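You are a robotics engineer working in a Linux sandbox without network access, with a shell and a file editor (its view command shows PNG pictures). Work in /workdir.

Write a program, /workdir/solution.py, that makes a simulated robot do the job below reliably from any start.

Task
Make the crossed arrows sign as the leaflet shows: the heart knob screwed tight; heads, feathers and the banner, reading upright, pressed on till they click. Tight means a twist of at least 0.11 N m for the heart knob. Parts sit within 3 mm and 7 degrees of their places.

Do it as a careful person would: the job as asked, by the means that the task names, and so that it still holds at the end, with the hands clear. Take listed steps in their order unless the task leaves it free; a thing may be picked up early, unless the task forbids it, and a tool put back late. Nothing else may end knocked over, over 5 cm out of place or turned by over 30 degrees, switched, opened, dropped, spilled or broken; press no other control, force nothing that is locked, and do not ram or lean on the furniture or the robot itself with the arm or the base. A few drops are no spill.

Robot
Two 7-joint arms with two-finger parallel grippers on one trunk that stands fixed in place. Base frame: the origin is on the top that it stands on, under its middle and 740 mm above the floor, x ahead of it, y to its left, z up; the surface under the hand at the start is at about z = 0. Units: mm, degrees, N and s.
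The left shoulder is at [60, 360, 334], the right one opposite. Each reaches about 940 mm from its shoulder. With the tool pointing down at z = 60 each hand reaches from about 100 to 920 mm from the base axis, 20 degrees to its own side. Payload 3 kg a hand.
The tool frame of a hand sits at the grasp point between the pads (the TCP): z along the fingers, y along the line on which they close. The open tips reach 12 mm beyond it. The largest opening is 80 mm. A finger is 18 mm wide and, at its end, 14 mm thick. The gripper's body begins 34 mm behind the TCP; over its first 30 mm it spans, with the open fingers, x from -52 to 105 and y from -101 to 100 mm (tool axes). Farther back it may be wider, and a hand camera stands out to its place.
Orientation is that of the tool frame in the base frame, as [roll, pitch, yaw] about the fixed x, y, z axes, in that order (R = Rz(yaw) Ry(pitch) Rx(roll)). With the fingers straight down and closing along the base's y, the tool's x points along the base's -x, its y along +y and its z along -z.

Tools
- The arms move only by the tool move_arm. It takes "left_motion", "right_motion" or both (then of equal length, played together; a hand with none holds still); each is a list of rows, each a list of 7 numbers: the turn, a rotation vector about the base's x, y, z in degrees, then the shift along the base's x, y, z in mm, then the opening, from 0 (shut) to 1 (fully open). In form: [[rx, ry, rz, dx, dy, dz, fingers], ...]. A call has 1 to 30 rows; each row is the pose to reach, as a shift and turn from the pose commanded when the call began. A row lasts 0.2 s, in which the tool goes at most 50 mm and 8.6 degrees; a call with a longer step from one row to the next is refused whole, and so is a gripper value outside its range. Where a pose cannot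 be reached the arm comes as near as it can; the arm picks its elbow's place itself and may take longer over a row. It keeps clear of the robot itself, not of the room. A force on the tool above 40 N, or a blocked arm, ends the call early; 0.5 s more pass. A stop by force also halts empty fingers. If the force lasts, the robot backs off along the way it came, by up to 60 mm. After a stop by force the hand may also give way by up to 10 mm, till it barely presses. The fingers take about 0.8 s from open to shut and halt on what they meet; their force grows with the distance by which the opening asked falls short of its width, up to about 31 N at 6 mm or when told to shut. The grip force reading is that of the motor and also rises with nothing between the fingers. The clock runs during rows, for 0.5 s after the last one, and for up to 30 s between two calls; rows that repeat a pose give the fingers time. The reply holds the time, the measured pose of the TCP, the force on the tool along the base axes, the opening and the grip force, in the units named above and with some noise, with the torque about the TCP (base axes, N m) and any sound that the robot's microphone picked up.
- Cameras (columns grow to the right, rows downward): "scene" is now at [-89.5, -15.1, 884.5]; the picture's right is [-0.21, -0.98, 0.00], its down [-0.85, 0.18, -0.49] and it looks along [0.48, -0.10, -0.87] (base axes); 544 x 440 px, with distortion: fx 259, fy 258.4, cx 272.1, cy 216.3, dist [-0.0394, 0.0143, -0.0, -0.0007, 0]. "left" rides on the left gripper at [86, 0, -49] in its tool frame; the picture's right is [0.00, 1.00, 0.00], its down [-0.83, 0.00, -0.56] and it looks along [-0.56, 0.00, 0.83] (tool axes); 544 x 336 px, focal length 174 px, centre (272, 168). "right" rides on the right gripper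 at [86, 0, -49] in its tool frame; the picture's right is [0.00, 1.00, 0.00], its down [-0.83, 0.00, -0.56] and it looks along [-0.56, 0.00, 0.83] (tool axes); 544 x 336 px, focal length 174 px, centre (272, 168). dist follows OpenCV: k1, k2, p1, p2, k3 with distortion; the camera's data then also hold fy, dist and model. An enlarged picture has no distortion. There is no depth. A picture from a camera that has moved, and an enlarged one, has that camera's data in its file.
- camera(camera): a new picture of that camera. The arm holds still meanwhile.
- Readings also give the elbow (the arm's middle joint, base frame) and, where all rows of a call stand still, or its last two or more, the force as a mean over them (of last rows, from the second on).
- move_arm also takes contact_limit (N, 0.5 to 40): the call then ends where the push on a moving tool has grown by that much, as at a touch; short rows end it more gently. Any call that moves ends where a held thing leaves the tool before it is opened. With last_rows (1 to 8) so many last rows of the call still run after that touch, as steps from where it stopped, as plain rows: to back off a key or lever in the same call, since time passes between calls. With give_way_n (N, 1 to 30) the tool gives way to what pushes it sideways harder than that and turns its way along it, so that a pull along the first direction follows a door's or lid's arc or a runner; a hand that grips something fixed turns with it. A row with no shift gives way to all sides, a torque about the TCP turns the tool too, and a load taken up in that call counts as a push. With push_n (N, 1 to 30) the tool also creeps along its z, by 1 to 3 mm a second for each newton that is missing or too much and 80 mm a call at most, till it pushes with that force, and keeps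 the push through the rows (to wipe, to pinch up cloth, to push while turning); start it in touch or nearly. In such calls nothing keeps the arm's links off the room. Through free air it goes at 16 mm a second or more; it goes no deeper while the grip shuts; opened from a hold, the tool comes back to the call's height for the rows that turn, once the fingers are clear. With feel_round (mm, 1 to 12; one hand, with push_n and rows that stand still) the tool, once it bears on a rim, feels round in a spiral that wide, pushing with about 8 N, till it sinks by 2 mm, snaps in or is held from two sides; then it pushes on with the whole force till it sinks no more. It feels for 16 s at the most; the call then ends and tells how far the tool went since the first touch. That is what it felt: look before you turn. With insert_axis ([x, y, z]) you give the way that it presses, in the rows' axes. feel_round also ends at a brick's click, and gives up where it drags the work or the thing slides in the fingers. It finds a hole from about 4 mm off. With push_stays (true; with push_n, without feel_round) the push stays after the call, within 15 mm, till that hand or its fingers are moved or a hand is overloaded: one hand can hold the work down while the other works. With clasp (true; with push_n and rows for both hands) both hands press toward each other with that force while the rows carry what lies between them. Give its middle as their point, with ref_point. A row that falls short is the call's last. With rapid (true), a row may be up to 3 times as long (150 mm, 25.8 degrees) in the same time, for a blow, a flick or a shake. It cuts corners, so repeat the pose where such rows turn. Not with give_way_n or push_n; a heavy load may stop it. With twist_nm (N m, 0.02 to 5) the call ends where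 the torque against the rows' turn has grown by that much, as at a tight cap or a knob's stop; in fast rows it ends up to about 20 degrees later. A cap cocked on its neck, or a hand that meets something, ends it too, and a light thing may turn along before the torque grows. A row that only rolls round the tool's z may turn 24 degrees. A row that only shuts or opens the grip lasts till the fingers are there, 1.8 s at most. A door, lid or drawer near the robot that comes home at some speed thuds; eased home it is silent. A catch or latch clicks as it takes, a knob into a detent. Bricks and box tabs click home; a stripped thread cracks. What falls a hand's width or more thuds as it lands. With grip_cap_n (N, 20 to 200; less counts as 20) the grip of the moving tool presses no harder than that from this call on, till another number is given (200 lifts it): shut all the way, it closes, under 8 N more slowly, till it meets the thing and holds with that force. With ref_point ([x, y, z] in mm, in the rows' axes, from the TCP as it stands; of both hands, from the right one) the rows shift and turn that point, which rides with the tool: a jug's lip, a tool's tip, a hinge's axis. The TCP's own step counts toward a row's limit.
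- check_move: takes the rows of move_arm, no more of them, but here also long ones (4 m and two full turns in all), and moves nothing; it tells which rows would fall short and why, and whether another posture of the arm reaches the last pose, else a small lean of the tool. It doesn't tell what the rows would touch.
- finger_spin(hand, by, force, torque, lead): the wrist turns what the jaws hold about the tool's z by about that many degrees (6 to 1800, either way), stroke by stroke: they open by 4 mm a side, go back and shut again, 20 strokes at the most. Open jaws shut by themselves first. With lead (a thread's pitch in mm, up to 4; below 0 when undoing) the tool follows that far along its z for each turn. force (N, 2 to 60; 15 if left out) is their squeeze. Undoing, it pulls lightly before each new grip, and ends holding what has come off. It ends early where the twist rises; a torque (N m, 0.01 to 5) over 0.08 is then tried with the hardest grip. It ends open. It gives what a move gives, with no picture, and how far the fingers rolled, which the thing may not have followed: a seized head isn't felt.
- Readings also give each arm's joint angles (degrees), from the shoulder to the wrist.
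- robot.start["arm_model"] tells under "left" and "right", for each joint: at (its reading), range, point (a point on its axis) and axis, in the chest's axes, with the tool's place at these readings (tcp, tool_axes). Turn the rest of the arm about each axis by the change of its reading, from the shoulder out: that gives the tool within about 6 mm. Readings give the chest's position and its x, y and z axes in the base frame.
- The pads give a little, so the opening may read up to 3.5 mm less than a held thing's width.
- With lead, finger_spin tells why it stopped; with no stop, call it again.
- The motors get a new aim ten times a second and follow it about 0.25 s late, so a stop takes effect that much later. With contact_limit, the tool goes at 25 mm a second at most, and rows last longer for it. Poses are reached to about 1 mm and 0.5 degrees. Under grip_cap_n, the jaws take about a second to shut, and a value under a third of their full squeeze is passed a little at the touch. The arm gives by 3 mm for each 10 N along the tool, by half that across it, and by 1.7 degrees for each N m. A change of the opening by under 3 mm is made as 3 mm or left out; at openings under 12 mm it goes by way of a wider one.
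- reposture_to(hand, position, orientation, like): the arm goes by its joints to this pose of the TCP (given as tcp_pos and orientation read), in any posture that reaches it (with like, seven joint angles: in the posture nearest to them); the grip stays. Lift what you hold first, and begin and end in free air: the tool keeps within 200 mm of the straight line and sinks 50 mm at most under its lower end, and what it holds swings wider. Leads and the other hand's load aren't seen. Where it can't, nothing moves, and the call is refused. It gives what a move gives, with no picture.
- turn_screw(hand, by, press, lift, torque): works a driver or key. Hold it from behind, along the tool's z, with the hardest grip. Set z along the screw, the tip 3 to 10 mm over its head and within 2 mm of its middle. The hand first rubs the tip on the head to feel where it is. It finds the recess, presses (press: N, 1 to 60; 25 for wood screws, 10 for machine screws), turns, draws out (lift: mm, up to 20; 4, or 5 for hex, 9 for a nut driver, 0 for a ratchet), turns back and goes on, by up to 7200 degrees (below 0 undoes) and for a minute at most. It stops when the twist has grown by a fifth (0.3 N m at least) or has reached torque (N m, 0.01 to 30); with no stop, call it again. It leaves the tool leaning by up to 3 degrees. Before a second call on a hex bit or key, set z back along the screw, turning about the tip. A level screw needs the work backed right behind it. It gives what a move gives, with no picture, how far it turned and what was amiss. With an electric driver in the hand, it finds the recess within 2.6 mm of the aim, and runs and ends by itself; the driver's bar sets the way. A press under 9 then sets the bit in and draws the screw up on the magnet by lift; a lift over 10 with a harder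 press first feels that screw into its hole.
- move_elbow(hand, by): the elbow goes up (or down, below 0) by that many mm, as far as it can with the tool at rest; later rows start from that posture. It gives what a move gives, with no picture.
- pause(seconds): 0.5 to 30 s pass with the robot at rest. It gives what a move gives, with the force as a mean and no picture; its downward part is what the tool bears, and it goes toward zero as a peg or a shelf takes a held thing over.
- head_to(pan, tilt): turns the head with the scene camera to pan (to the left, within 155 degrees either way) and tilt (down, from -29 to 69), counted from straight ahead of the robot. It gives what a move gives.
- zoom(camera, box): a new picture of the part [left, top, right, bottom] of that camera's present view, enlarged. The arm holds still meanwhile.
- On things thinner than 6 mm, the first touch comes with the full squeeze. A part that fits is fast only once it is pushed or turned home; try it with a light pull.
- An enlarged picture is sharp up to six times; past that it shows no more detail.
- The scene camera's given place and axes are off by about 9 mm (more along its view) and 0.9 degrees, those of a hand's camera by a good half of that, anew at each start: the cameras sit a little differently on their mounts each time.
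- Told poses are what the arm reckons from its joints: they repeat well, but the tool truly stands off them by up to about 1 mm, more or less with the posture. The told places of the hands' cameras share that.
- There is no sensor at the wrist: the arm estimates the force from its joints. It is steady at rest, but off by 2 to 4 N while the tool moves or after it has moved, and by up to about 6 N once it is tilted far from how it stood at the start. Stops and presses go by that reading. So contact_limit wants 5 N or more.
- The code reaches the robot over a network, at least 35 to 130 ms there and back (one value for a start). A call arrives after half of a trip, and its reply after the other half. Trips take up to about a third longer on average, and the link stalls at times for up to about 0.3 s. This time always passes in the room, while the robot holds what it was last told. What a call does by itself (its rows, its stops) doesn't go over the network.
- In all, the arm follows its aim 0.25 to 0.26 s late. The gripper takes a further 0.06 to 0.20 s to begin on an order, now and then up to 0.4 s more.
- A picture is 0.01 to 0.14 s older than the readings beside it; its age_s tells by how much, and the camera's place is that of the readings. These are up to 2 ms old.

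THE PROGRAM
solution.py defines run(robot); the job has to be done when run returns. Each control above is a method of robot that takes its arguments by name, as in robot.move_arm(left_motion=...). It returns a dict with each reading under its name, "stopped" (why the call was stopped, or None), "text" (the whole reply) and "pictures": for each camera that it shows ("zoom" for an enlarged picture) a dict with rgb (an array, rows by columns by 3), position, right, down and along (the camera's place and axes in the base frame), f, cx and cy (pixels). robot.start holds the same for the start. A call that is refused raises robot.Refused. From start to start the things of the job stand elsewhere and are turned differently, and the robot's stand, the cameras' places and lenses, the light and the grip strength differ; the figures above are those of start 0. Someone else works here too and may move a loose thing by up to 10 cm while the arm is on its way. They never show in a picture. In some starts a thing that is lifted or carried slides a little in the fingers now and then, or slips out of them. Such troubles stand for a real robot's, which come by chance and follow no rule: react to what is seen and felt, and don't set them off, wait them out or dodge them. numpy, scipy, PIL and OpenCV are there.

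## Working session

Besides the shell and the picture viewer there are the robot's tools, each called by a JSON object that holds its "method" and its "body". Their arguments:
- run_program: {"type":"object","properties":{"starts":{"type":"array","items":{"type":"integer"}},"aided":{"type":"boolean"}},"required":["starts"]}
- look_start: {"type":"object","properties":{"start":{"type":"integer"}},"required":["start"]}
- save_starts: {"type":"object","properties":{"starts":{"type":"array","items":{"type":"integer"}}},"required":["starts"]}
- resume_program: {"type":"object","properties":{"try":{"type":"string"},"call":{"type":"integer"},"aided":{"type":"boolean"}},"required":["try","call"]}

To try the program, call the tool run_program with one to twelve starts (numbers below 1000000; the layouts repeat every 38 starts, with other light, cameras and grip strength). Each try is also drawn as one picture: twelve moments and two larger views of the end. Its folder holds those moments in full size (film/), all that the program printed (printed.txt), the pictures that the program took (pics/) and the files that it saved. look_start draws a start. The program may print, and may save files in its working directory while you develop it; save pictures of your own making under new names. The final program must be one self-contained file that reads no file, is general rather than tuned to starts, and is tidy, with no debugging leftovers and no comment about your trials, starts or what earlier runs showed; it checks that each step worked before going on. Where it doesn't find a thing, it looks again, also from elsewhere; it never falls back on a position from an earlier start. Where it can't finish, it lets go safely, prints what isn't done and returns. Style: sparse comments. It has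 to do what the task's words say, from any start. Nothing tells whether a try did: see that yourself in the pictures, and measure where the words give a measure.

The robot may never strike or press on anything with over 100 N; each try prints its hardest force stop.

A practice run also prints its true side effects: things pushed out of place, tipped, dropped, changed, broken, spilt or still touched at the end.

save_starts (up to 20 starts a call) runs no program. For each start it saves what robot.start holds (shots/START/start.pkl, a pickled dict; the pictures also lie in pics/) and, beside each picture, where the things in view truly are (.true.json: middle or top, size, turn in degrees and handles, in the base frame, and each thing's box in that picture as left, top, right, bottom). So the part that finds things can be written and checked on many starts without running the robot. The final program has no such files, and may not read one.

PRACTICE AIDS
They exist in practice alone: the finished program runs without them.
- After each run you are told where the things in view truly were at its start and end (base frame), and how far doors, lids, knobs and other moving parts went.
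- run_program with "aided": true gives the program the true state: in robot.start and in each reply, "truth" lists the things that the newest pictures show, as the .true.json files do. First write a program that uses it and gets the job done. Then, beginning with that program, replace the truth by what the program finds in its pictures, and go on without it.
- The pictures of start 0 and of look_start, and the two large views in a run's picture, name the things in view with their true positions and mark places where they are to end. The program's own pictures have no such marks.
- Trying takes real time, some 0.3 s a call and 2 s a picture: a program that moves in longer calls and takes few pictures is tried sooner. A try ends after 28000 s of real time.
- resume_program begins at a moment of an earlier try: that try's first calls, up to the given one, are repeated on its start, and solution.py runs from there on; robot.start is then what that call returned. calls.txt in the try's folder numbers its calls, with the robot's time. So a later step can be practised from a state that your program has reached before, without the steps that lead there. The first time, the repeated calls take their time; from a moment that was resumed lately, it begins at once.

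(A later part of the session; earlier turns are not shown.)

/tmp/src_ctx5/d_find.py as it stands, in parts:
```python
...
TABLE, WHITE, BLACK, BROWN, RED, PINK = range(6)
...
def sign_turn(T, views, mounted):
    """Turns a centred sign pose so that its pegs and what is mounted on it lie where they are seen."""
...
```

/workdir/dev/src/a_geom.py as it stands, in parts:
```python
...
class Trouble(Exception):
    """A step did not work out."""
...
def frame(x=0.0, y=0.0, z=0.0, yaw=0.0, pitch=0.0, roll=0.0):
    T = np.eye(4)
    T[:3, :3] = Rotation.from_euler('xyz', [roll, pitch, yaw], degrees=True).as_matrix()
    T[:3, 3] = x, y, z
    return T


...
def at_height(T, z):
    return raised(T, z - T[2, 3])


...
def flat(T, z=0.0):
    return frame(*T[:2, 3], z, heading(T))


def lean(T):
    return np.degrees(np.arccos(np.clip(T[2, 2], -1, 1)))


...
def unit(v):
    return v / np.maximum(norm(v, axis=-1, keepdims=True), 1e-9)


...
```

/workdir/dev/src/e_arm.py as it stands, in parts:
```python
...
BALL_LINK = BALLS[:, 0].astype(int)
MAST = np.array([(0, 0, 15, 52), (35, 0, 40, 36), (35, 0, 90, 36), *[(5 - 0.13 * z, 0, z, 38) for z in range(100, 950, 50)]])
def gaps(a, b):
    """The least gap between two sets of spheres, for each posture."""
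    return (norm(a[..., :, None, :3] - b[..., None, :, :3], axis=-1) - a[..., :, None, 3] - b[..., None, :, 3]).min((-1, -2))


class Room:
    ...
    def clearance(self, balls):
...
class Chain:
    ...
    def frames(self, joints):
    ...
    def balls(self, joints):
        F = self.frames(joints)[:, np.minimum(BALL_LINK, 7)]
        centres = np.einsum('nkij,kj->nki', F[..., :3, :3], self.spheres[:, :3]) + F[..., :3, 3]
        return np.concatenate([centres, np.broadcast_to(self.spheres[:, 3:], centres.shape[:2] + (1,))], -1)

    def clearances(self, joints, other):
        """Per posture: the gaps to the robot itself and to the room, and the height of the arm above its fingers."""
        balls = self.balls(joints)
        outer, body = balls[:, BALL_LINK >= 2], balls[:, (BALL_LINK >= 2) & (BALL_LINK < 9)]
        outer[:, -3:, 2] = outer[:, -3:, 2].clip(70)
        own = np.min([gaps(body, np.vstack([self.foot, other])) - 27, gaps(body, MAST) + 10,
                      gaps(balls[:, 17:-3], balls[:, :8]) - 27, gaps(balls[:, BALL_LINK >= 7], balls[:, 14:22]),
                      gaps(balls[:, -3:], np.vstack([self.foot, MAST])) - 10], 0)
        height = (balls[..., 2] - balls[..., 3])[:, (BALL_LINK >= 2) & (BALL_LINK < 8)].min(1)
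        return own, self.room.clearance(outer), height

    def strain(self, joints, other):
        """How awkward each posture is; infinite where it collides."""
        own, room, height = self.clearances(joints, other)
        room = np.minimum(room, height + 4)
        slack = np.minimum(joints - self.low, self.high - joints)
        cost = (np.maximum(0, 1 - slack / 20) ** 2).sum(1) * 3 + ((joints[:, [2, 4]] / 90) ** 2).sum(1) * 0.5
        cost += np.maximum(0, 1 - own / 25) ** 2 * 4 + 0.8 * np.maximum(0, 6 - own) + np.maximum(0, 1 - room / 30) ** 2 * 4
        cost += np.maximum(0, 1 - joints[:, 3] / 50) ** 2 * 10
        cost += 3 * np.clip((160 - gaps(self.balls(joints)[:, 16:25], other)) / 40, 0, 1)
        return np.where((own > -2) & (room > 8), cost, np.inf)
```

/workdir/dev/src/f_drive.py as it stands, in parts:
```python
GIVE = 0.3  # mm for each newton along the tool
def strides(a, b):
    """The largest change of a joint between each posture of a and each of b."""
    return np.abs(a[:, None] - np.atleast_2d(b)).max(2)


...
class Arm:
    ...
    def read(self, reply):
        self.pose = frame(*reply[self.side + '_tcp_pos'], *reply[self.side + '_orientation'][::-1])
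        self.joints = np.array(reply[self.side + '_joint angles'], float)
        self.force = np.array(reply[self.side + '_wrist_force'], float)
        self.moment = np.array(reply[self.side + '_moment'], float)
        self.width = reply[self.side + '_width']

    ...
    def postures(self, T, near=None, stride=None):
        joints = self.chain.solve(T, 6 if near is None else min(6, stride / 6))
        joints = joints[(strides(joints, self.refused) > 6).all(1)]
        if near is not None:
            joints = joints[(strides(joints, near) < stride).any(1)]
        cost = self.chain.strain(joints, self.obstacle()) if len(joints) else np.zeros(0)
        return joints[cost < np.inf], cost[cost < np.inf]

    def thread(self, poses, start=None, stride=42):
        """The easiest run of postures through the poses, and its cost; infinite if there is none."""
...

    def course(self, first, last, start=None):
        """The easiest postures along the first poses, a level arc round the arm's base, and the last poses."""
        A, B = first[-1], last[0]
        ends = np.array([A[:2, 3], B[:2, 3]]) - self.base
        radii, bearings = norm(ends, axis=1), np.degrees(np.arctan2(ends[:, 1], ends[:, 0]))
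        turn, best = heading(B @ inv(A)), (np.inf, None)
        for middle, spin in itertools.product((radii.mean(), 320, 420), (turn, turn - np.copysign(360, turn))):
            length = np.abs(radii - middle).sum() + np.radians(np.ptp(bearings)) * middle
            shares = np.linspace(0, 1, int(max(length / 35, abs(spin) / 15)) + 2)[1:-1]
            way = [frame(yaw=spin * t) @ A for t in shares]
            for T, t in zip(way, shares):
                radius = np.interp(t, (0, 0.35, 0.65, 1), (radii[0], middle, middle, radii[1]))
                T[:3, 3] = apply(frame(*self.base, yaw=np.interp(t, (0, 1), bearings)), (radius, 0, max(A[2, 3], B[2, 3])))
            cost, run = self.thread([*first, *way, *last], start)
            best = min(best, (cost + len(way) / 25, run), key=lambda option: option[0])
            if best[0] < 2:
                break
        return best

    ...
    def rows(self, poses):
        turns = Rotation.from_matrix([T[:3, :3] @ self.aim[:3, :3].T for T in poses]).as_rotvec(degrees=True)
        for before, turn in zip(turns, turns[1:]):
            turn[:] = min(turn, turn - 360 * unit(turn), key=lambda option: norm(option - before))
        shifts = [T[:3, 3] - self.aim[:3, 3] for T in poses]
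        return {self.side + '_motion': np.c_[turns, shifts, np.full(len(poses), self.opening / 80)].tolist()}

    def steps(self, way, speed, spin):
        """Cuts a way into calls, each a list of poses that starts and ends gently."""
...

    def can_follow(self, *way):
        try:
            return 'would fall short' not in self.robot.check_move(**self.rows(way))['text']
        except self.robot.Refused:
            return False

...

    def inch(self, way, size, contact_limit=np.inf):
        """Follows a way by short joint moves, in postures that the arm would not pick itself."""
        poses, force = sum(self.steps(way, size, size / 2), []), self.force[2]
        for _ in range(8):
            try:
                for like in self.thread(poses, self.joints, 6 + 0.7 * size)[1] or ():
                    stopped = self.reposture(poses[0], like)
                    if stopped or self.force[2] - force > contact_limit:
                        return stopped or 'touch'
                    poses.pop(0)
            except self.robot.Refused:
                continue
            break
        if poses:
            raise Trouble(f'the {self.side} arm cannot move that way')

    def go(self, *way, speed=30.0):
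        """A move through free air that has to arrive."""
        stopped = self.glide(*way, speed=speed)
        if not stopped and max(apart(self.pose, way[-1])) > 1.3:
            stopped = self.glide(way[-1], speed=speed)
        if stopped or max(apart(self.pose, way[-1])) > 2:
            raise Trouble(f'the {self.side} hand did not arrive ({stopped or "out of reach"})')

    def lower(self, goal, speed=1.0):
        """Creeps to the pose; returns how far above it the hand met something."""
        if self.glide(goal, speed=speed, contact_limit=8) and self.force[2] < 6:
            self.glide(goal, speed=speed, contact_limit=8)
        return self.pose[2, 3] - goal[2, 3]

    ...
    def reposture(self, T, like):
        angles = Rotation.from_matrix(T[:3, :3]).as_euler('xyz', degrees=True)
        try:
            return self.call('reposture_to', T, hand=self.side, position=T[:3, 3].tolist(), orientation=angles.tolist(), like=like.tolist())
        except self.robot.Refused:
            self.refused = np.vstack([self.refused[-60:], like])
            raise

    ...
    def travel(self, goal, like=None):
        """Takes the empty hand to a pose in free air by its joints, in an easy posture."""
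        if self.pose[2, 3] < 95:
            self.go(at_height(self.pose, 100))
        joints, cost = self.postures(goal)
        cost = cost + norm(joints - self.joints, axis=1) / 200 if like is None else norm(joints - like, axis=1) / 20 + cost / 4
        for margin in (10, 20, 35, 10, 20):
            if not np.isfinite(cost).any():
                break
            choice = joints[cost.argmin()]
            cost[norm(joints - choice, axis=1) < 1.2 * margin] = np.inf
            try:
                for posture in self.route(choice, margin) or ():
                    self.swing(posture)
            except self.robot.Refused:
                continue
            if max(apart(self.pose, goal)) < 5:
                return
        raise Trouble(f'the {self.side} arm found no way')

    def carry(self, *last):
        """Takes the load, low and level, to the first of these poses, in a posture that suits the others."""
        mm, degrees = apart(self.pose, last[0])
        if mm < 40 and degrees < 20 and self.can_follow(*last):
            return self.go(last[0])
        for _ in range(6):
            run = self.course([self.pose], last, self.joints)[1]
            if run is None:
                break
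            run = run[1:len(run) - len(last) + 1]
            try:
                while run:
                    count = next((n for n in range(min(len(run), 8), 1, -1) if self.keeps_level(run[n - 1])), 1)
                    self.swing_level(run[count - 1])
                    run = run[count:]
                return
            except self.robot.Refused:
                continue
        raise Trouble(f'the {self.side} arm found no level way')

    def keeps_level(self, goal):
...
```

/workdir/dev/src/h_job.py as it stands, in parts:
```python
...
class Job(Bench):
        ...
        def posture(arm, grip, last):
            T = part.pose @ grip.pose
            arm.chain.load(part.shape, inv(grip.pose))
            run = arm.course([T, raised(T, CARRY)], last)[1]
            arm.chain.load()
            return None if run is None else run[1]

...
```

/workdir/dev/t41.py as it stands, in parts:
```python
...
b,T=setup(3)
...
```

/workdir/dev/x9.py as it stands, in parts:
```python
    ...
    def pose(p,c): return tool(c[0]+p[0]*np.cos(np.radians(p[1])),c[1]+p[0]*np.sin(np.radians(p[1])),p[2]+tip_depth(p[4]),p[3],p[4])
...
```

```bash
cd /workdir; cat dev/src/c_fit.py dev/src/d_find.py; cat dev/dbg.py
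```

```text
# ---------------------------------------------------------------- pictures

class View:
    """An undistorted picture with its camera; hand holds the tool's pose and opening, for hiding fingers."""

    def __init__(self, picture, table=None, mount=np.eye(4), hand=None):
        self.rgb, self.f, self.hand = np.asarray(picture['rgb'], np.float32), picture['f'], hand
        self.centre = np.array([picture['cx'], picture['cy']]) - 0.5
        self.size = np.array(self.rgb.shape[1::-1])
        if 'dist' in picture:
            K = np.array([[self.f, 0, self.centre[0]], [0, picture['fy'], self.centre[1]], [0, 0, 1]])
            plain = K.copy()
            plain[1, 1] = self.f
            self.rgb = cv2.undistort(self.rgb, K, np.asarray(picture['dist'], float), None, plain)
        self.told = np.eye(4)
        self.told[:3, :3] = Rotation.from_matrix(np.c_[picture['right'], picture['down'], picture['along']]).as_matrix()
        self.told[:3, 3] = picture['position']
        self.table, self.materials = table_tone(self) if table is None else table, None
        self.place(mount)

    def place(self, mount):
        self.pose = self.told @ mount
        self.eye = self.pose[:3, 3]

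    def depth(self, points):
        return (points - self.eye) @ self.pose[:3, 2]

    def project(self, points):
        local = (points - self.eye) @ self.pose[:3, :3]
        return self.centre + self.f * local[..., :2] / np.maximum(local[..., 2:], 1)

    def shows(self, pixels, margin=1):
        return ((pixels >= margin) & (pixels <= self.size - 1 - margin)).all(-1)

    def behind_fingers(self, points):
        if self.hand is None:
            return np.zeros(points.shape[:-1], bool)
        to_tool, half = inv(self.hand[0]), self.hand[1] / 2
        eye = apply(to_tool, self.eye)
        ray = apply(to_tool, points) - eye
        hidden = ray[..., 2] < 0.2 * -ray[..., 0]
        for x in (11, 0, -11):
            t = (x - eye[0]) / np.minimum(ray[..., 0], -1e-6)
            y, z = np.abs(eye[1] + t * ray[..., 1]), eye[2] + t * ray[..., 2]
            back = np.maximum(0, -z)
            hidden |= (t < 1) & (z < 13.5) & (y > half - 1.5 + 0.5 * np.maximum(0, back - 14)) & (y < half + 18 + back)
        return hidden

    def hidden(self, points, things):
        hidden = self.behind_fingers(points)
        for shape, T in things:
            start, eye = apply(inv(T), points), apply(inv(T), self.eye)
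            ray = unit(eye - start)
            ray[np.abs(ray) < 1e-6] = 1e-6
            spans = (np.array([[*shape.low, 0], [*shape.high, shape.height]])[:, None] - start) / ray
            near, far = np.maximum(spans.min(0).max(1), 0.6), spans.max(0).min(1)
            steps = near[:, None] + (far - near)[:, None] * np.linspace(0, 1, 28) ** 1.5
            hidden |= (far > near) & shape.contains(start[:, None] + steps[..., None] * ray[:, None]).any(1)
        return hidden


def edge_peaks(view, pixels, normals, span, keep=5):
    """The strongest colour steps along each normal: offsets in pixels, and strengths from 0 to 1."""
    stride = max(0.5, span / 24)
    offsets = np.arange(-np.ceil(span / stride) - 2, np.ceil(span / stride) + 3) * stride
    image = cv2.GaussianBlur(view.rgb, (0, 0), max(0.7, stride))
    profile = 0
    for side in (-2, 0, 2):
        at = (pixels + side * stride * normals[:, ::-1] * (1, -1))[:, None] + offsets[:, None] * normals[:, None]
        profile = profile + cv2.remap(image, at.astype(np.float32), None, cv2.INTER_CUBIC, borderMode=cv2.BORDER_REPLICATE) / 3
    step = norm(profile[:, 2:] - profile[:, :-2], axis=2) / (profile[:, 1:-1].mean(2) + 40)
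    a, b, c = step[:, :-2], step[:, 1:-1], step[:, 2:]
    where = offsets[2:-2] + stride * 0.5 * ((a - c) / np.minimum(a - 2 * b + c, -1e-9)).clip(-1, 1)
    floor = 2.5 * np.percentile(step, 15)
    strength = np.where((b >= a) & (b > c), np.maximum(b - floor, 0), 0)
    best = np.argsort(-strength, 1)[:, :keep]
    strength = np.take_along_axis(strength, best, 1)
    return np.take_along_axis(where, best, 1), strength / (strength + 0.05)


def measure_edges(shape, T, views, others, reach):
    """Per visible edge sample: how it shifts with the pose, the steps near it and a pixel's size (all in mm).

    Also whether it is sure to show, which a crease between two faces of one colour is not.
    """
    found = []
    for view in views:
        local, tangents = shape.edges(apply(inv(T), view.eye))
        points = apply(T, local)
        pixels = view.project(points)
        along = view.project(apply(T, local + 0.1 * tangents)) - pixels
        pixel = np.maximum(view.depth(points), 1) / view.f
        use = view.shows(pixels, 3) & (norm(along, axis=1) * pixel > 0.025)
        use[use] = ~view.hidden(points[use], [(shape, T), *others])
        if use.sum() < 5:
            continue
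        ray = points[use] - view.eye
        aside = unit(np.cross(ray, tangents[use] @ T[:3, :3].T)) * np.maximum(0.7, pixel[use, None])
        behind = [view.hidden(view.eye + 1.5 * (ray + side * aside), [(shape, T)]) for side in (1, -1)]
        sure = (np.flatnonzero(use) >= shape.slab_edges) | ~(behind[0] & behind[1])
        local, pixels, pixel = local[use], pixels[use], pixel[use]
        normals = unit(along[use])[:, ::-1] * (1, -1)
        slopes = [((view.project(apply(T @ twist(d), local)) - pixels) * normals).sum(1) * pixel * 100 for d in np.eye(6) / 100]
        where, strength = edge_peaks(view, pixels, normals, max(3, reach / np.median(pixel)))
        found.append((np.transpose(slopes), where * pixel[:, None], strength, pixel, sure))
    if not found:
        return None
    return [np.concatenate(column) for column in zip(*found)]


def fit(shape, T, views, spread, others=(), reach=5.0):
    """Moves the shape onto the pictures' edges. spread: the doubt per axis of the first guess (0 fixes it).

    Returns the pose and the share of visible edges that the pictures bear out, in the worse of two directions.
    """
    spread = np.array(spread, float)
    free, guess, score = spread > 0, T, 0.0
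    for turn, span in enumerate(s for s in (reach, 3.0, 1.5, 0.8) if s <= reach):
        edges = measure_edges(shape, T, views, others, 1.5 * span)
        if edges is None:
            return guess, 0.0
        slopes, where, strength, pixel, sure = edges
        bearing, slopes, so_far = slopes[:, :2] ** 2 * sure[:, None], slopes[:, free], untwist(inv(guess) @ T)[free]
        d, widths = np.zeros(free.sum()), np.geomspace(span / 2, span / 5, 6)
        if turn == 0 and reach >= 3:
            grid = np.linspace(-span, span, 11)
            trials = np.zeros((11 ** 3, 6))
            trials[:, [0, 1, 5]] = np.array(list(itertools.product(grid, repeat=3))) * (1, 1, 57 / shape.radius)
            trials, thin = trials[:, free], slice(None, None, max(1, len(where) // 250))
            miss = ((trials @ slopes[thin].T)[..., None] - where[thin]) / (span / 5 + pixel[thin, None] / 2)
            d = trials[(strength[thin] * np.exp(-miss ** 2 / 2)).max(2).sum(1).argmax()]
            widths = np.geomspace(span / 4, span / 6, 6)
        for width in widths:
            miss = (where - (slopes @ d)[:, None]) / np.maximum(width, 0.6 * pixel)[:, None]
            odds = strength * np.exp(-miss ** 2 / 2)
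            aim = (odds * where).sum(1) / (odds.sum(1) + 1e-9)
            weight = odds.sum(1) / (odds.sum(1) + 0.15) / (0.3 ** 2 + pixel ** 2)
            prior = spread[free] ** -2.0
            d = np.linalg.solve(slopes.T * weight @ slopes + np.diag(prior), slopes.T * weight @ aim - prior * so_far)
        move = np.zeros(6)
        move[free] = d
        T = T @ twist(move)
        near = np.abs(where - (slopes @ d)[:, None]) < np.maximum(0.55, 1.1 * pixel)[:, None]
        score = (((strength > 0.15) & near).any(1) @ bearing / np.maximum(bearing.sum(0), 12)).min()
    return T, score




# ---------------------------------------------------------------- finding things

TABLE, WHITE, BLACK, BROWN, RED, PINK = range(6)


def tones(rgb):
    """Per pixel: redness, blueness and brightness, all as logarithms."""
    logs = np.log(cv2.GaussianBlur(rgb, (0, 0), 0.8).clip(0, 255) + 8)
    return np.dstack([logs[..., 0] - logs[..., 1], logs[..., 2] - logs[..., 1], logs.mean(2)])


def table_tone(view):
    """The greenest of the common colours in a whole picture."""
    lit = tones(view.rgb)[::2, ::2].reshape(-1, 3)
    lit = lit[lit[:, 2] > 3.9]
    counts, reds, blues = np.histogram2d(lit[:, 0], lit[:, 1], np.arange(-0.6, 0.6, 0.01))
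    counts = ndimage.gaussian_filter(counts, 2)
    peaks = np.argwhere((counts == ndimage.maximum_filter(counts, 7)) & (counts >= 0.08 * counts.max()))
    i, j = peaks[peaks.sum(1).argmin()]
    return np.median(lit[norm(lit[:, :2] - (reds[i], blues[j]), axis=1) < 0.04], 0)


def materials(view):
    """Per pixel, how far it looks like each material, from 0 to 1. Colours count against the table's."""
    red, blue, bright = np.moveaxis(tones(view.rgb) - view.table, -1, 0)

    def over(value, limit, soft):
        return np.clip((value - limit) / soft / 2 + 0.5, 0, 1)

    return np.dstack([over(-np.hypot(red, blue), -0.06, 0.02) * over(bright, -1.1, 0.2),
                      over(red + blue, 0.085, 0.03) * over(-red, -0.2, 0.04) * over(blue, 0.01, 0.02) * over(bright, -0.25, 0.15),
                      over(-red, -0.42, 0.08) * over(-bright, 0.7, 0.15) * over(red + blue, 0.07, 0.05),
                      over(red, 0.38, 0.08) * over(-red, -1.05, 0.1) * over(-blue, -0.02, 0.06),
                      over(red, 0.9, 0.12) * over(blue, 0.05, 0.08),
                      over(red, 0.3, 0.06) * over(-red, -0.95, 0.1) * over(blue, 0.1, 0.05)]).astype(np.float32)


def sample(views, points, steep=0.35):
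    """The materials at these points, from the last view that shows each; and which of them are shown."""
    found, seen = np.zeros((*points.shape[:-1], 6), np.float32), np.zeros(points.shape[:-1], bool)
    for view in views:
        if view.materials is None:
            view.materials = materials(view)
        pixels = view.project(points)
        shown = view.shows(pixels) & (unit(view.eye - points)[..., 2] > steep) & (view.depth(points) > 20)
        shown[shown] = ~view.behind_fingers(points[shown])
        columns, rows = np.round(pixels[shown]).astype(int).T
        found[shown] = view.materials[rows, columns]
        seen |= shown
    return found, seen


def lattice(low, high, cell, z=0.0):
    x, y = np.meshgrid(*[np.arange(a, b + cell / 2, cell) for a, b in zip(low, high)], indexing='ij')
    return np.dstack([x, y, np.full(x.shape, z)])


def mean_under(image, weights):
    return cv2.filter2D(image, -1, np.float32(weights), borderType=cv2.BORDER_CONSTANT)


def sightings(shape, colour, views, low, high, z=0.0, count=4):
    """The likeliest poses of a shape by its patch of colour, with how well each matches."""
    cell = 5.0 if shape is SIGN else 2.5
    thick = max(z1 for _, _, z1 in shape.slabs)
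    points = lattice(low, high, cell, z + (thick - 5 if shape is KNOB else thick / 2))
    found, seen = sample(views, points)
    patch, ground = found[..., colour], found[..., TABLE] + (colour != PINK) * found[..., PINK]
    gap = 3 + 0.3 * min(thick, 14)
    half = cell * np.ceil((shape.radius + gap + 8) / cell)
    around = lattice((-half, -half), (half, half), cell)
    turns = [0] if shape is SIGN else np.arange(0, 180, 3) if shape in SHAFTS else np.arange(0, 360, 10)
    scores = []
    for yaw in turns:
        inside = shape.height_at(apply(frame(yaw=-yaw), around)) > 0
        away = ndimage.distance_transform_edt(~inside) * cell
        ring = (away > gap) & (away < gap + 7)
        own = mean_under(patch, inside / inside.sum() - 1.5 * ring / ring.sum())
        own /= mean_under(np.float32(seen), inside / inside.sum()).clip(0.5 if shape is SIGN else 0.75)
        scores.append(own * (2 * mean_under(ground, ring / ring.sum())).clip(0, 1))
    best, turn = np.max(scores, 0), np.argmax(scores, 0)
    peaks = np.argwhere((best == ndimage.maximum_filter(best, int(50 / cell))) & (best > 0.3))
    peaks = sorted(map(tuple, peaks), key=lambda peak: -best[peak])[:count]
    return [(frame(*points[peak][:2], z, turns[turn[peak]]), best[peak]) for peak in peaks]


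def sign_turn(T, views, mounted):
    """Turns a centred sign pose so that its pegs and what is mounted on it lie where they are seen."""
    turns = np.array([T @ frame(yaw=yaw) for yaw in np.arange(0, 360, 1.5)])

    def materials_at(points):
        return sample(views, np.einsum('nij,kj->nki', turns[:, :3, :3], points) + T[:3, 3])

    pegs = [(x + dx, y + dy, 22.5) for x, y, *_ in SIGN.pegs[:-1] for dx, dy in arc(0, 0, 1.5, n=5)]
    found, seen = materials_at(np.array(pegs))
    evidence = 6 * np.where(seen, 1 - found[..., PINK], 0.4).mean(1)
    for shape, colour, seat in mounted:
        points = lattice(shape.low, shape.high, 4).reshape(-1, 3)
        points[:, 2] = shape.height_at(points)
        found, seen = materials_at(apply(seat, points[points[:, 2] > 0]))
        evidence += 3 * np.where(seen, found[..., colour], 0.4).mean(1)
    return turns[ndimage.uniform_filter1d(evidence, 3, mode='wrap').argmax()]


def shaft_ends(T, views, colour):
    """Slides and turns a shaft's pose along its line so that its red stripes and its ends lie where they are seen."""
    points = lattice((-180, -4), (180, 4), 1, 14)
    found, seen = sample(views, apply(T, points))
    red = np.where(seen, found[..., RED] + found[..., PINK], 0.15).mean(1)
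    body = np.where(seen, found[..., colour], 0.5).mean(1)

    def evidence(shift, way):
        x = way * (points[:, 0, 0] - shift)
        return 2 * red[np.abs(x + 38.6) < 6].mean() + body[np.abs(np.abs(x) - 92) < 7].mean() - body[np.abs(np.abs(x) - 110) < 7].mean()

    shift, way = max(itertools.product(range(-60, 61), (1, -1)), key=lambda option: evidence(*option))
    return T @ frame(shift, yaw=90 - 90 * way)


def lettering(T, view):
    """Above 0 where the banner reads upright in this pose, below where upside down, and about 0 with no words."""
    pixels = view.project(apply(T, lattice((-23, -7), (23, 7), 0.5, 10))).astype(np.float32)
    ink = cv2.remap(view.rgb.mean(2), pixels, None, cv2.INTER_LINEAR)
    x, y = np.moveaxis(lattice((-23, -7), (23, 7), 0.5)[..., :2], -1, 0)
    dark = (np.abs(x + 7.3) < 1.1) & (np.abs(y) < 3) | (np.abs(y - 3.8) < 0.9) & (np.abs(x + 8) < 11)
    return (ink[::-1, ::-1][dark].mean() - ink[dark].mean()) / (ink.mean() + 5)


# ---- debugging hooks (development only)
import pickle as _pk, time as _tm, traceback as _tb
LOG = []; QUIET = False
class Spy:
    def __init__(s, robot):
        s._r = robot; s.start = robot.start; s.Refused = robot.Refused; s.truth = {t['name']: t for t in robot.start.get('truth', [])}; s.n = 0
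        LOG.append(('start', {}, robot.start))
    def __getattr__(s, name):
        def f(**kw):
            s.n += 1
            try: r = getattr(s._r, name)(**kw)
            except s.Refused as e:
                LOG.append((name, kw, str(e))); QUIET or print('   REFUSED', s.n, name, np.round(kw.get('position', 0)), np.round(kw.get('like', 0)), str(e)[:150]); raise
            LOG.append((name, kw, r))
            for t in r.get('truth', []): s.truth[t['name']] = t
            if r.get('stopped') and not any(k in kw for k in ('twist_nm', 'contact_limit')): print('   STOP', s.n, name, r['stopped'][:150])
            for k in r:
                if any(w in k for w in ('sound', 'hear', 'mic')): print('   SOUND', s.n, k, r[k])
            for line in r.get('text', '').splitlines():
                if any(w in line.lower() for w in ('click', 'thud', 'crack', 'sound', 'heard')): print('   TEXT', s.n, line[:160])
            return r
        return f
def dump():
    out = []
    for n, kw, r in LOG:
        if isinstance(r, dict) and r.get('pictures'):
            r = dict(r, pictures={k: dict(p, rgb=cv2.imencode('.png', np.asarray(p['rgb']))[1]) for k, p in r['pictures'].items()})
        out.append((n, kw, r))
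    _pk.dump(out, open('log.pkl', 'wb'))
np.set_printoptions(precision=1, suppress=True, linewidth=200)
def xyz(T): return np.r_[T[:3,3],Rotation.from_matrix(T[:3,:3]).as_euler('xyz',degrees=True)]
FITS = []; _SHAPES = [SIGN, *SHAFTS, HEAD, FEATHER, BANNER, KNOB]
_vi = View.__init__
def _init(s, *a, **k): _vi(s, *a, **k); s.call = len(LOG) - 1
View.__init__ = _init
_fit = fit
def fit(shape, T, views, spread, others=(), reach=5.0):
    out = _fit(shape, T, views, spread, others, reach)
    FITS.append((len(LOG) - 1, _SHAPES.index(shape), T, [(v.call, v.pose, v.hand, v.table) for v in views], spread, [(_SHAPES.index(s), P) for s, P in others], reach, *out))
    return out
_dump = dump
def dump(): _dump(); _pk.dump(FITS, open('fits.pkl', 'wb'))
```

```bash
cd /workdir; cp -r dev/src dev/src_030; python3 - <<'EOF'
import re
def sub(path, old, new, count=1):
    s=open(path).read()
    assert s.count(old)>=1, (path, old[:60])
    assert count!=1 or s.count(old)==1, ('many', path, old[:60])
    open(path,'w').write(s.replace(old,new))
A='dev/src/a_geom.py'; D='dev/src/d_find.py'; E='dev/src/e_arm.py'; F='dev/src/f_drive.py'; G='dev/src/g_look.py'; H='dev/src/h_job.py'
sub(A,'''def lean(T):''','''def levelled(T):
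    return flat(T, T[2, 3])


def lean(T):''')
# ---- arm model
sub(E,'''                      gaps(balls[:, -3:], np.vstack([self.foot, MAST])) - 10], 0)
        height = (balls[..., 2] - balls[..., 3])[:, (BALL_LINK >= 2) & (BALL_LINK < 8)].min(1)
        return own, self.room.clearance(outer), height
''','''                      gaps(balls[:, -3:], np.vstack([self.foot, MAST])) - 10, 0.6 * (gaps(balls[:, 16:22], other[4:8]) - 135)], 0)
        height = (balls[..., 2] - balls[..., 3] + 50 * (BALL_LINK >= 8))[:, BALL_LINK >= 2].min(1)
        return own, self.room.clearance(outer), height

    def dexterity(self, joints):
        """The Jacobian's least singular value. Where it is small, the force reading is wild."""
        F = self.frames(joints)
        axes, levers = F[:, :7, :3, 2], F[:, 7:, :3, 3] - F[:, :7, :3, 3]
        return np.linalg.svd(np.dstack([np.cross(axes, levers) / 300, axes]), compute_uv=False)[:, -1]
''')
sub(E,'''        cost += np.maximum(0, 1 - joints[:, 3] / 50) ** 2 * 10
        cost += 3 * np.clip((160 - gaps(self.balls(joints)[:, 16:25], other)) / 40, 0, 1)
''','''        cost += np.maximum(0, 1 - joints[:, 3] / 50) ** 2 * 10 + np.clip((0.13 - self.dexterity(joints)) / 0.05, 0, 1.3) ** 2 * 5
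''')
# ---- drive
sub(F,'''    """The largest change of a joint between each posture of a and each of b."""
    return np.abs(a[:, None] - np.atleast_2d(b)).max(2)
''','''    """The largest change of a joint between each posture of a and each of b; the last joint counts little."""
    return (np.abs(a[:, None] - np.atleast_2d(b)) * (1, 1, 1, 1, 1, 1, 0.125)).max(2)
''')
sub(F,'''        joints = joints[(strides(joints, self.refused) > 6).all(1)]
''','''        joints = joints[(np.abs(joints[:, None] - self.refused).max(2) > 6).all(1)]
''')
sub(F,'''    def course(self, first, last, start=None):''','''    def above(self, T, dz):
        """The pose dz higher. Close to the arm's base it also lies further out, where the arm has room."""
        outward = T[:2, 3] - self.base
        shift = max(0, 215 - norm(outward)) * np.clip((T[2, 3] + dz - 45) / 50, 0, 1)
        return frame(*unit(outward) * shift, dz) @ T

    def ascent(self, T, dz):
        return [self.above(T, step) for step in (28, 52) if step < dz - 10] + [self.above(T, dz)]

    def course(self, first, last, start=None):''')
sub(F,'''    def can_follow(self, *way):
        try:
            return 'would fall short' not in self.robot.check_move(**self.rows(way))['text']
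''','''    def can_follow(self, *way):
        """Whether the arm can be left to pick its own postures along the way."""
        try:
            return self.joints[3] < 163 and 'would fall short' not in self.robot.check_move(**self.rows(way))['text']
''')
s=open(F).read()
a=s.index('    def inch(self'); b=s.index('    def go(self')
s=s[:a]+'''    def inch(self, way, size, contact_limit=np.inf):
        poses, force = sum(self.steps(way, size, size / 2), []), self.force[2]
        return self.follow(poses, 6 + 0.7 * size, lambda: self.force[2] - force > contact_limit)

    def follow(self, poses, stride, enough=bool, push=0.0):
        """Passes through the poses by short joint moves, in postures that the arm would not pick itself."""
        poses = list(poses)
        for _ in range(8):
            try:
                for like in self.thread(poses, self.joints, stride)[1] or ():
                    stopped = self.reposture(at_height(poses[0], self.pose[2, 3] - GIVE * push) if push else poses[0], like)
                    if stopped or enough():
                        return stopped or 'touch'
                    poses.pop(0)
            except self.robot.Refused:
                continue
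            break
        if poses:
            raise Trouble(f'the {self.side} arm cannot move that way')

'''+s[b:]
open(F,'w').write(s)
sub(F,'''    def lower(self, goal, speed=1.0):''','''    def rise(self, height, speed=30.0):
        if self.pose[2, 3] < height - 5:
            self.go(*self.ascent(self.aim, height - self.aim[2, 3]), speed=speed)

    def lower(self, goal, speed=1.0):''')
sub(F,'''        """Takes the empty hand to a pose in free air by its joints, in an easy posture."""
        if self.pose[2, 3] < 95:
            self.go(at_height(self.pose, 100))
''','''        """Takes the hand to a pose in free air by its joints, in an easy posture."""
        self.rise(100)
''')
sub(F,'''        """Takes the load, low and level, to the first of these poses, in a posture that suits the others."""''',
'''        """Takes the load to the first of these poses, in a posture that suits the others; low and level if it can."""''')
sub(F,'''                    count = next((n for n in range(min(len(run), 8), 1, -1)''','''                    count = next((n for n in range(min(len(run), 6), 1, -1)''')
sub(F,'''        raise Trouble(f'the {self.side} arm found no level way')
''','''        high = self.above(last[0], 55)
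        run = self.thread([high, *last])[1]
        if run is None:
            raise Trouble(f'the {self.side} arm cannot bring its load there')
        self.rise(high[2, 3])
        self.travel(high, run[0])
        self.go(last[0])
''')
# ---- finding
sub(D,'''found[..., TABLE] + (colour != PINK) * found[..., PINK]''','''found[..., TABLE] + (z > 0) * found[..., PINK]''')
sub(D,'''def sign_turn(T, views, mounted):''','''def sign_turn(T, views, mounted, yaws=(0, 360)):''')
sub(D,'''np.arange(0, 360, 1.5)])''','''np.arange(*yaws, 1.5)])''')
EOF
sed -n 1,60p dev/t19.py; cat dev/t41.py; cat dev/tr.sh; cat dev/pk.py; ls runs/030_start44
```

```text
from t5 import *
class R: pass
def setup(s):
    r=R(); r.start=pickle.load(open(f'/workdir/shots/{s}/start.pkl','rb')); T=layout(s); b=Job(r); room=b.room
    room.wall=(740. if max(t['centre'][0] for t in T.values())>700 or 'light switch rocker' not in T else 690.)-20; room.foot[:]=room.wall
    G=room.GRID; room.table[:]=(G[...,0]>0)&(G[...,0]<room.wall)&(G[...,1]>min(-480,min(t['centre'][1] for n,t in T.items() if n in names)-60))&(G[...,1]<340)
    for n,t in T.items():
        if 'leaflet' in n and 'size' in t:
            m=np.abs(G[0,:,1]-t['centre'][1])<t['size'][0]/2+15; room.foot[m]=t['centre'][0]-t['size'][1]/2-10
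    room.table&=G[...,0]<room.foot
    for n,th in zip(names,[b.sign,*b.parts]):
        if n in T:
            th.pose=frame(*T[n]['centre'][:2],0,T[n]['yaw']); th.seen_closely=True
            P=lattice(th.shape.low,th.shape.high,2).reshape(-1,3); P=P[th.shape.height_at(P)>0]
            room.table[room.cells(*apply(th.pose,P).T[:2])]=False
    for a in b.arms:
        a.calibrated=True; a.handicap=0; a.pose=a.aim=a.home; q=a.chain.solve(a.home); a.joints=a.parked=q[a.chain.strain(q,np.array([[0,0,5000,1.]])).argmin()]
    return b,T
def mount(b,p):
    if p.pose is not None:
        P=lattice(p.shape.low,p.shape.high,2).reshape(-1,3); b.room.table[b.room.cells(*apply(p.pose,P).T[:2])]=True
    p.pose=p.goal(); p.placed=True
if __name__=='__main__':
  for s in map(int,sys.argv[1:]):
    b,T=setup(s); out=[]; t0=time.time()
    for p in b.parts:
        seats=b.seat_costs(p,p.goal()); m=min(seats.values())
        if m==np.inf: out.append('SHIFT')
        elif p.pose is None: out.append('?')
        else:
            w=b.plan(p,seats)
            out.append('DRAG(%d,%d)'%tuple(p.pose[:2,3]) if w is None else w[0].side[0]+('relay%d'%p.grips[w[1]].tilt if w[3] is not None else '')+('!%d'%m if m>4 else ''))
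        mount(b,p)
    print(s,'sign',xyz(b.sign.pose)[[0,1,5]].astype(int),' '.join(out),'%.0fs'%(time.time()-t0),flush=True)
from t19 import *
b,T=setup(3)
for p in b.parts[:3]: mount(b,p)
p=b.parts[3]; print(xyz(p.pose))
t=time.time(); print('presses',[(round(c,1),k[0].side,k[1:]) for c,k,_ in b.presses(p)][:8],time.time()-t)
cost=lambda pose: min([cost for cost, *_ in b.any_grasps(p, pose)] + [np.inf])
t=time.time(); S=b.shifts(p,cost); print([xyz(s)[:2] for s in S],time.time()-t)
for s in S[:4]: print(xyz(s)[:2],cost(s@p.pose),[(round(c,1),k[0].side,k[1:]) for c,k,_ in b.presses(p,between(np.eye(4),s,.5),s)][:3])
for i,g in enumerate(p.grips):
    P=p.pose@g.pose
    for a in b.arms:
        q=a.chain.solve(P)
        if len(q):
            own=a.chain.clearances(q,a.obstacle())[0].max()
            if own>-12: print(i,a.side,g.tilt,round(norm(P[:2,3]-b.arms[0].base)),round(own),b.cramped(P),a.ease(P),a.ease(P,raised(P,40),raised(P,LOOK)))
#!/bin/bash
# tr.sh run from-pattern [n] [drop-pattern]: compact trace
sed -n "/$2/,\$p" /workdir/runs/$1/trace.txt | grep -v "TEXT\|${4:-ZZZ}" | sed "s/  */ /g; s/\[ /[/g; s/'//g; s/attempt:[0-9]*, //; s/advance:/adv:/" | cut -c1-170 | uniq -c | sed 's/^ *1 //; s/^ *//' | head -${3:-40}
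# pk.py run cols scale call...  : montage of the pictures of these calls (negative: from the end)
from vis import *
L=load(sys.argv[1]); P=[(i,next(iter(r['pictures'].values()))['rgb']) for i,(n,kw,r) in enumerate(L) if n in('camera','zoom') and isinstance(r,dict)]
if len(sys.argv)<3: print([i for i,_ in P]); sys.exit()
ims=[]
for c in map(int,sys.argv[4:]):
    i,im=P[c] if c<0 else min(P,key=lambda p:abs(p[0]-c)); im=(255*(im/255.)**.75).astype(np.uint8); s=float(sys.argv[3]); im=cv2.resize(im,None,fx=s,fy=s,interpolation=cv2.INTER_CUBIC if s>1 else cv2.INTER_AREA); cv2.putText(im,str(i),(3,14),0,.5,(255,255,0),1); ims.append(im)
save('dev/v.png',ims,int(sys.argv[2]))
calls.txt
film
film.png
fits.pkl
log.pkl
pics
printed.txt
solution.py
trace.txt
```

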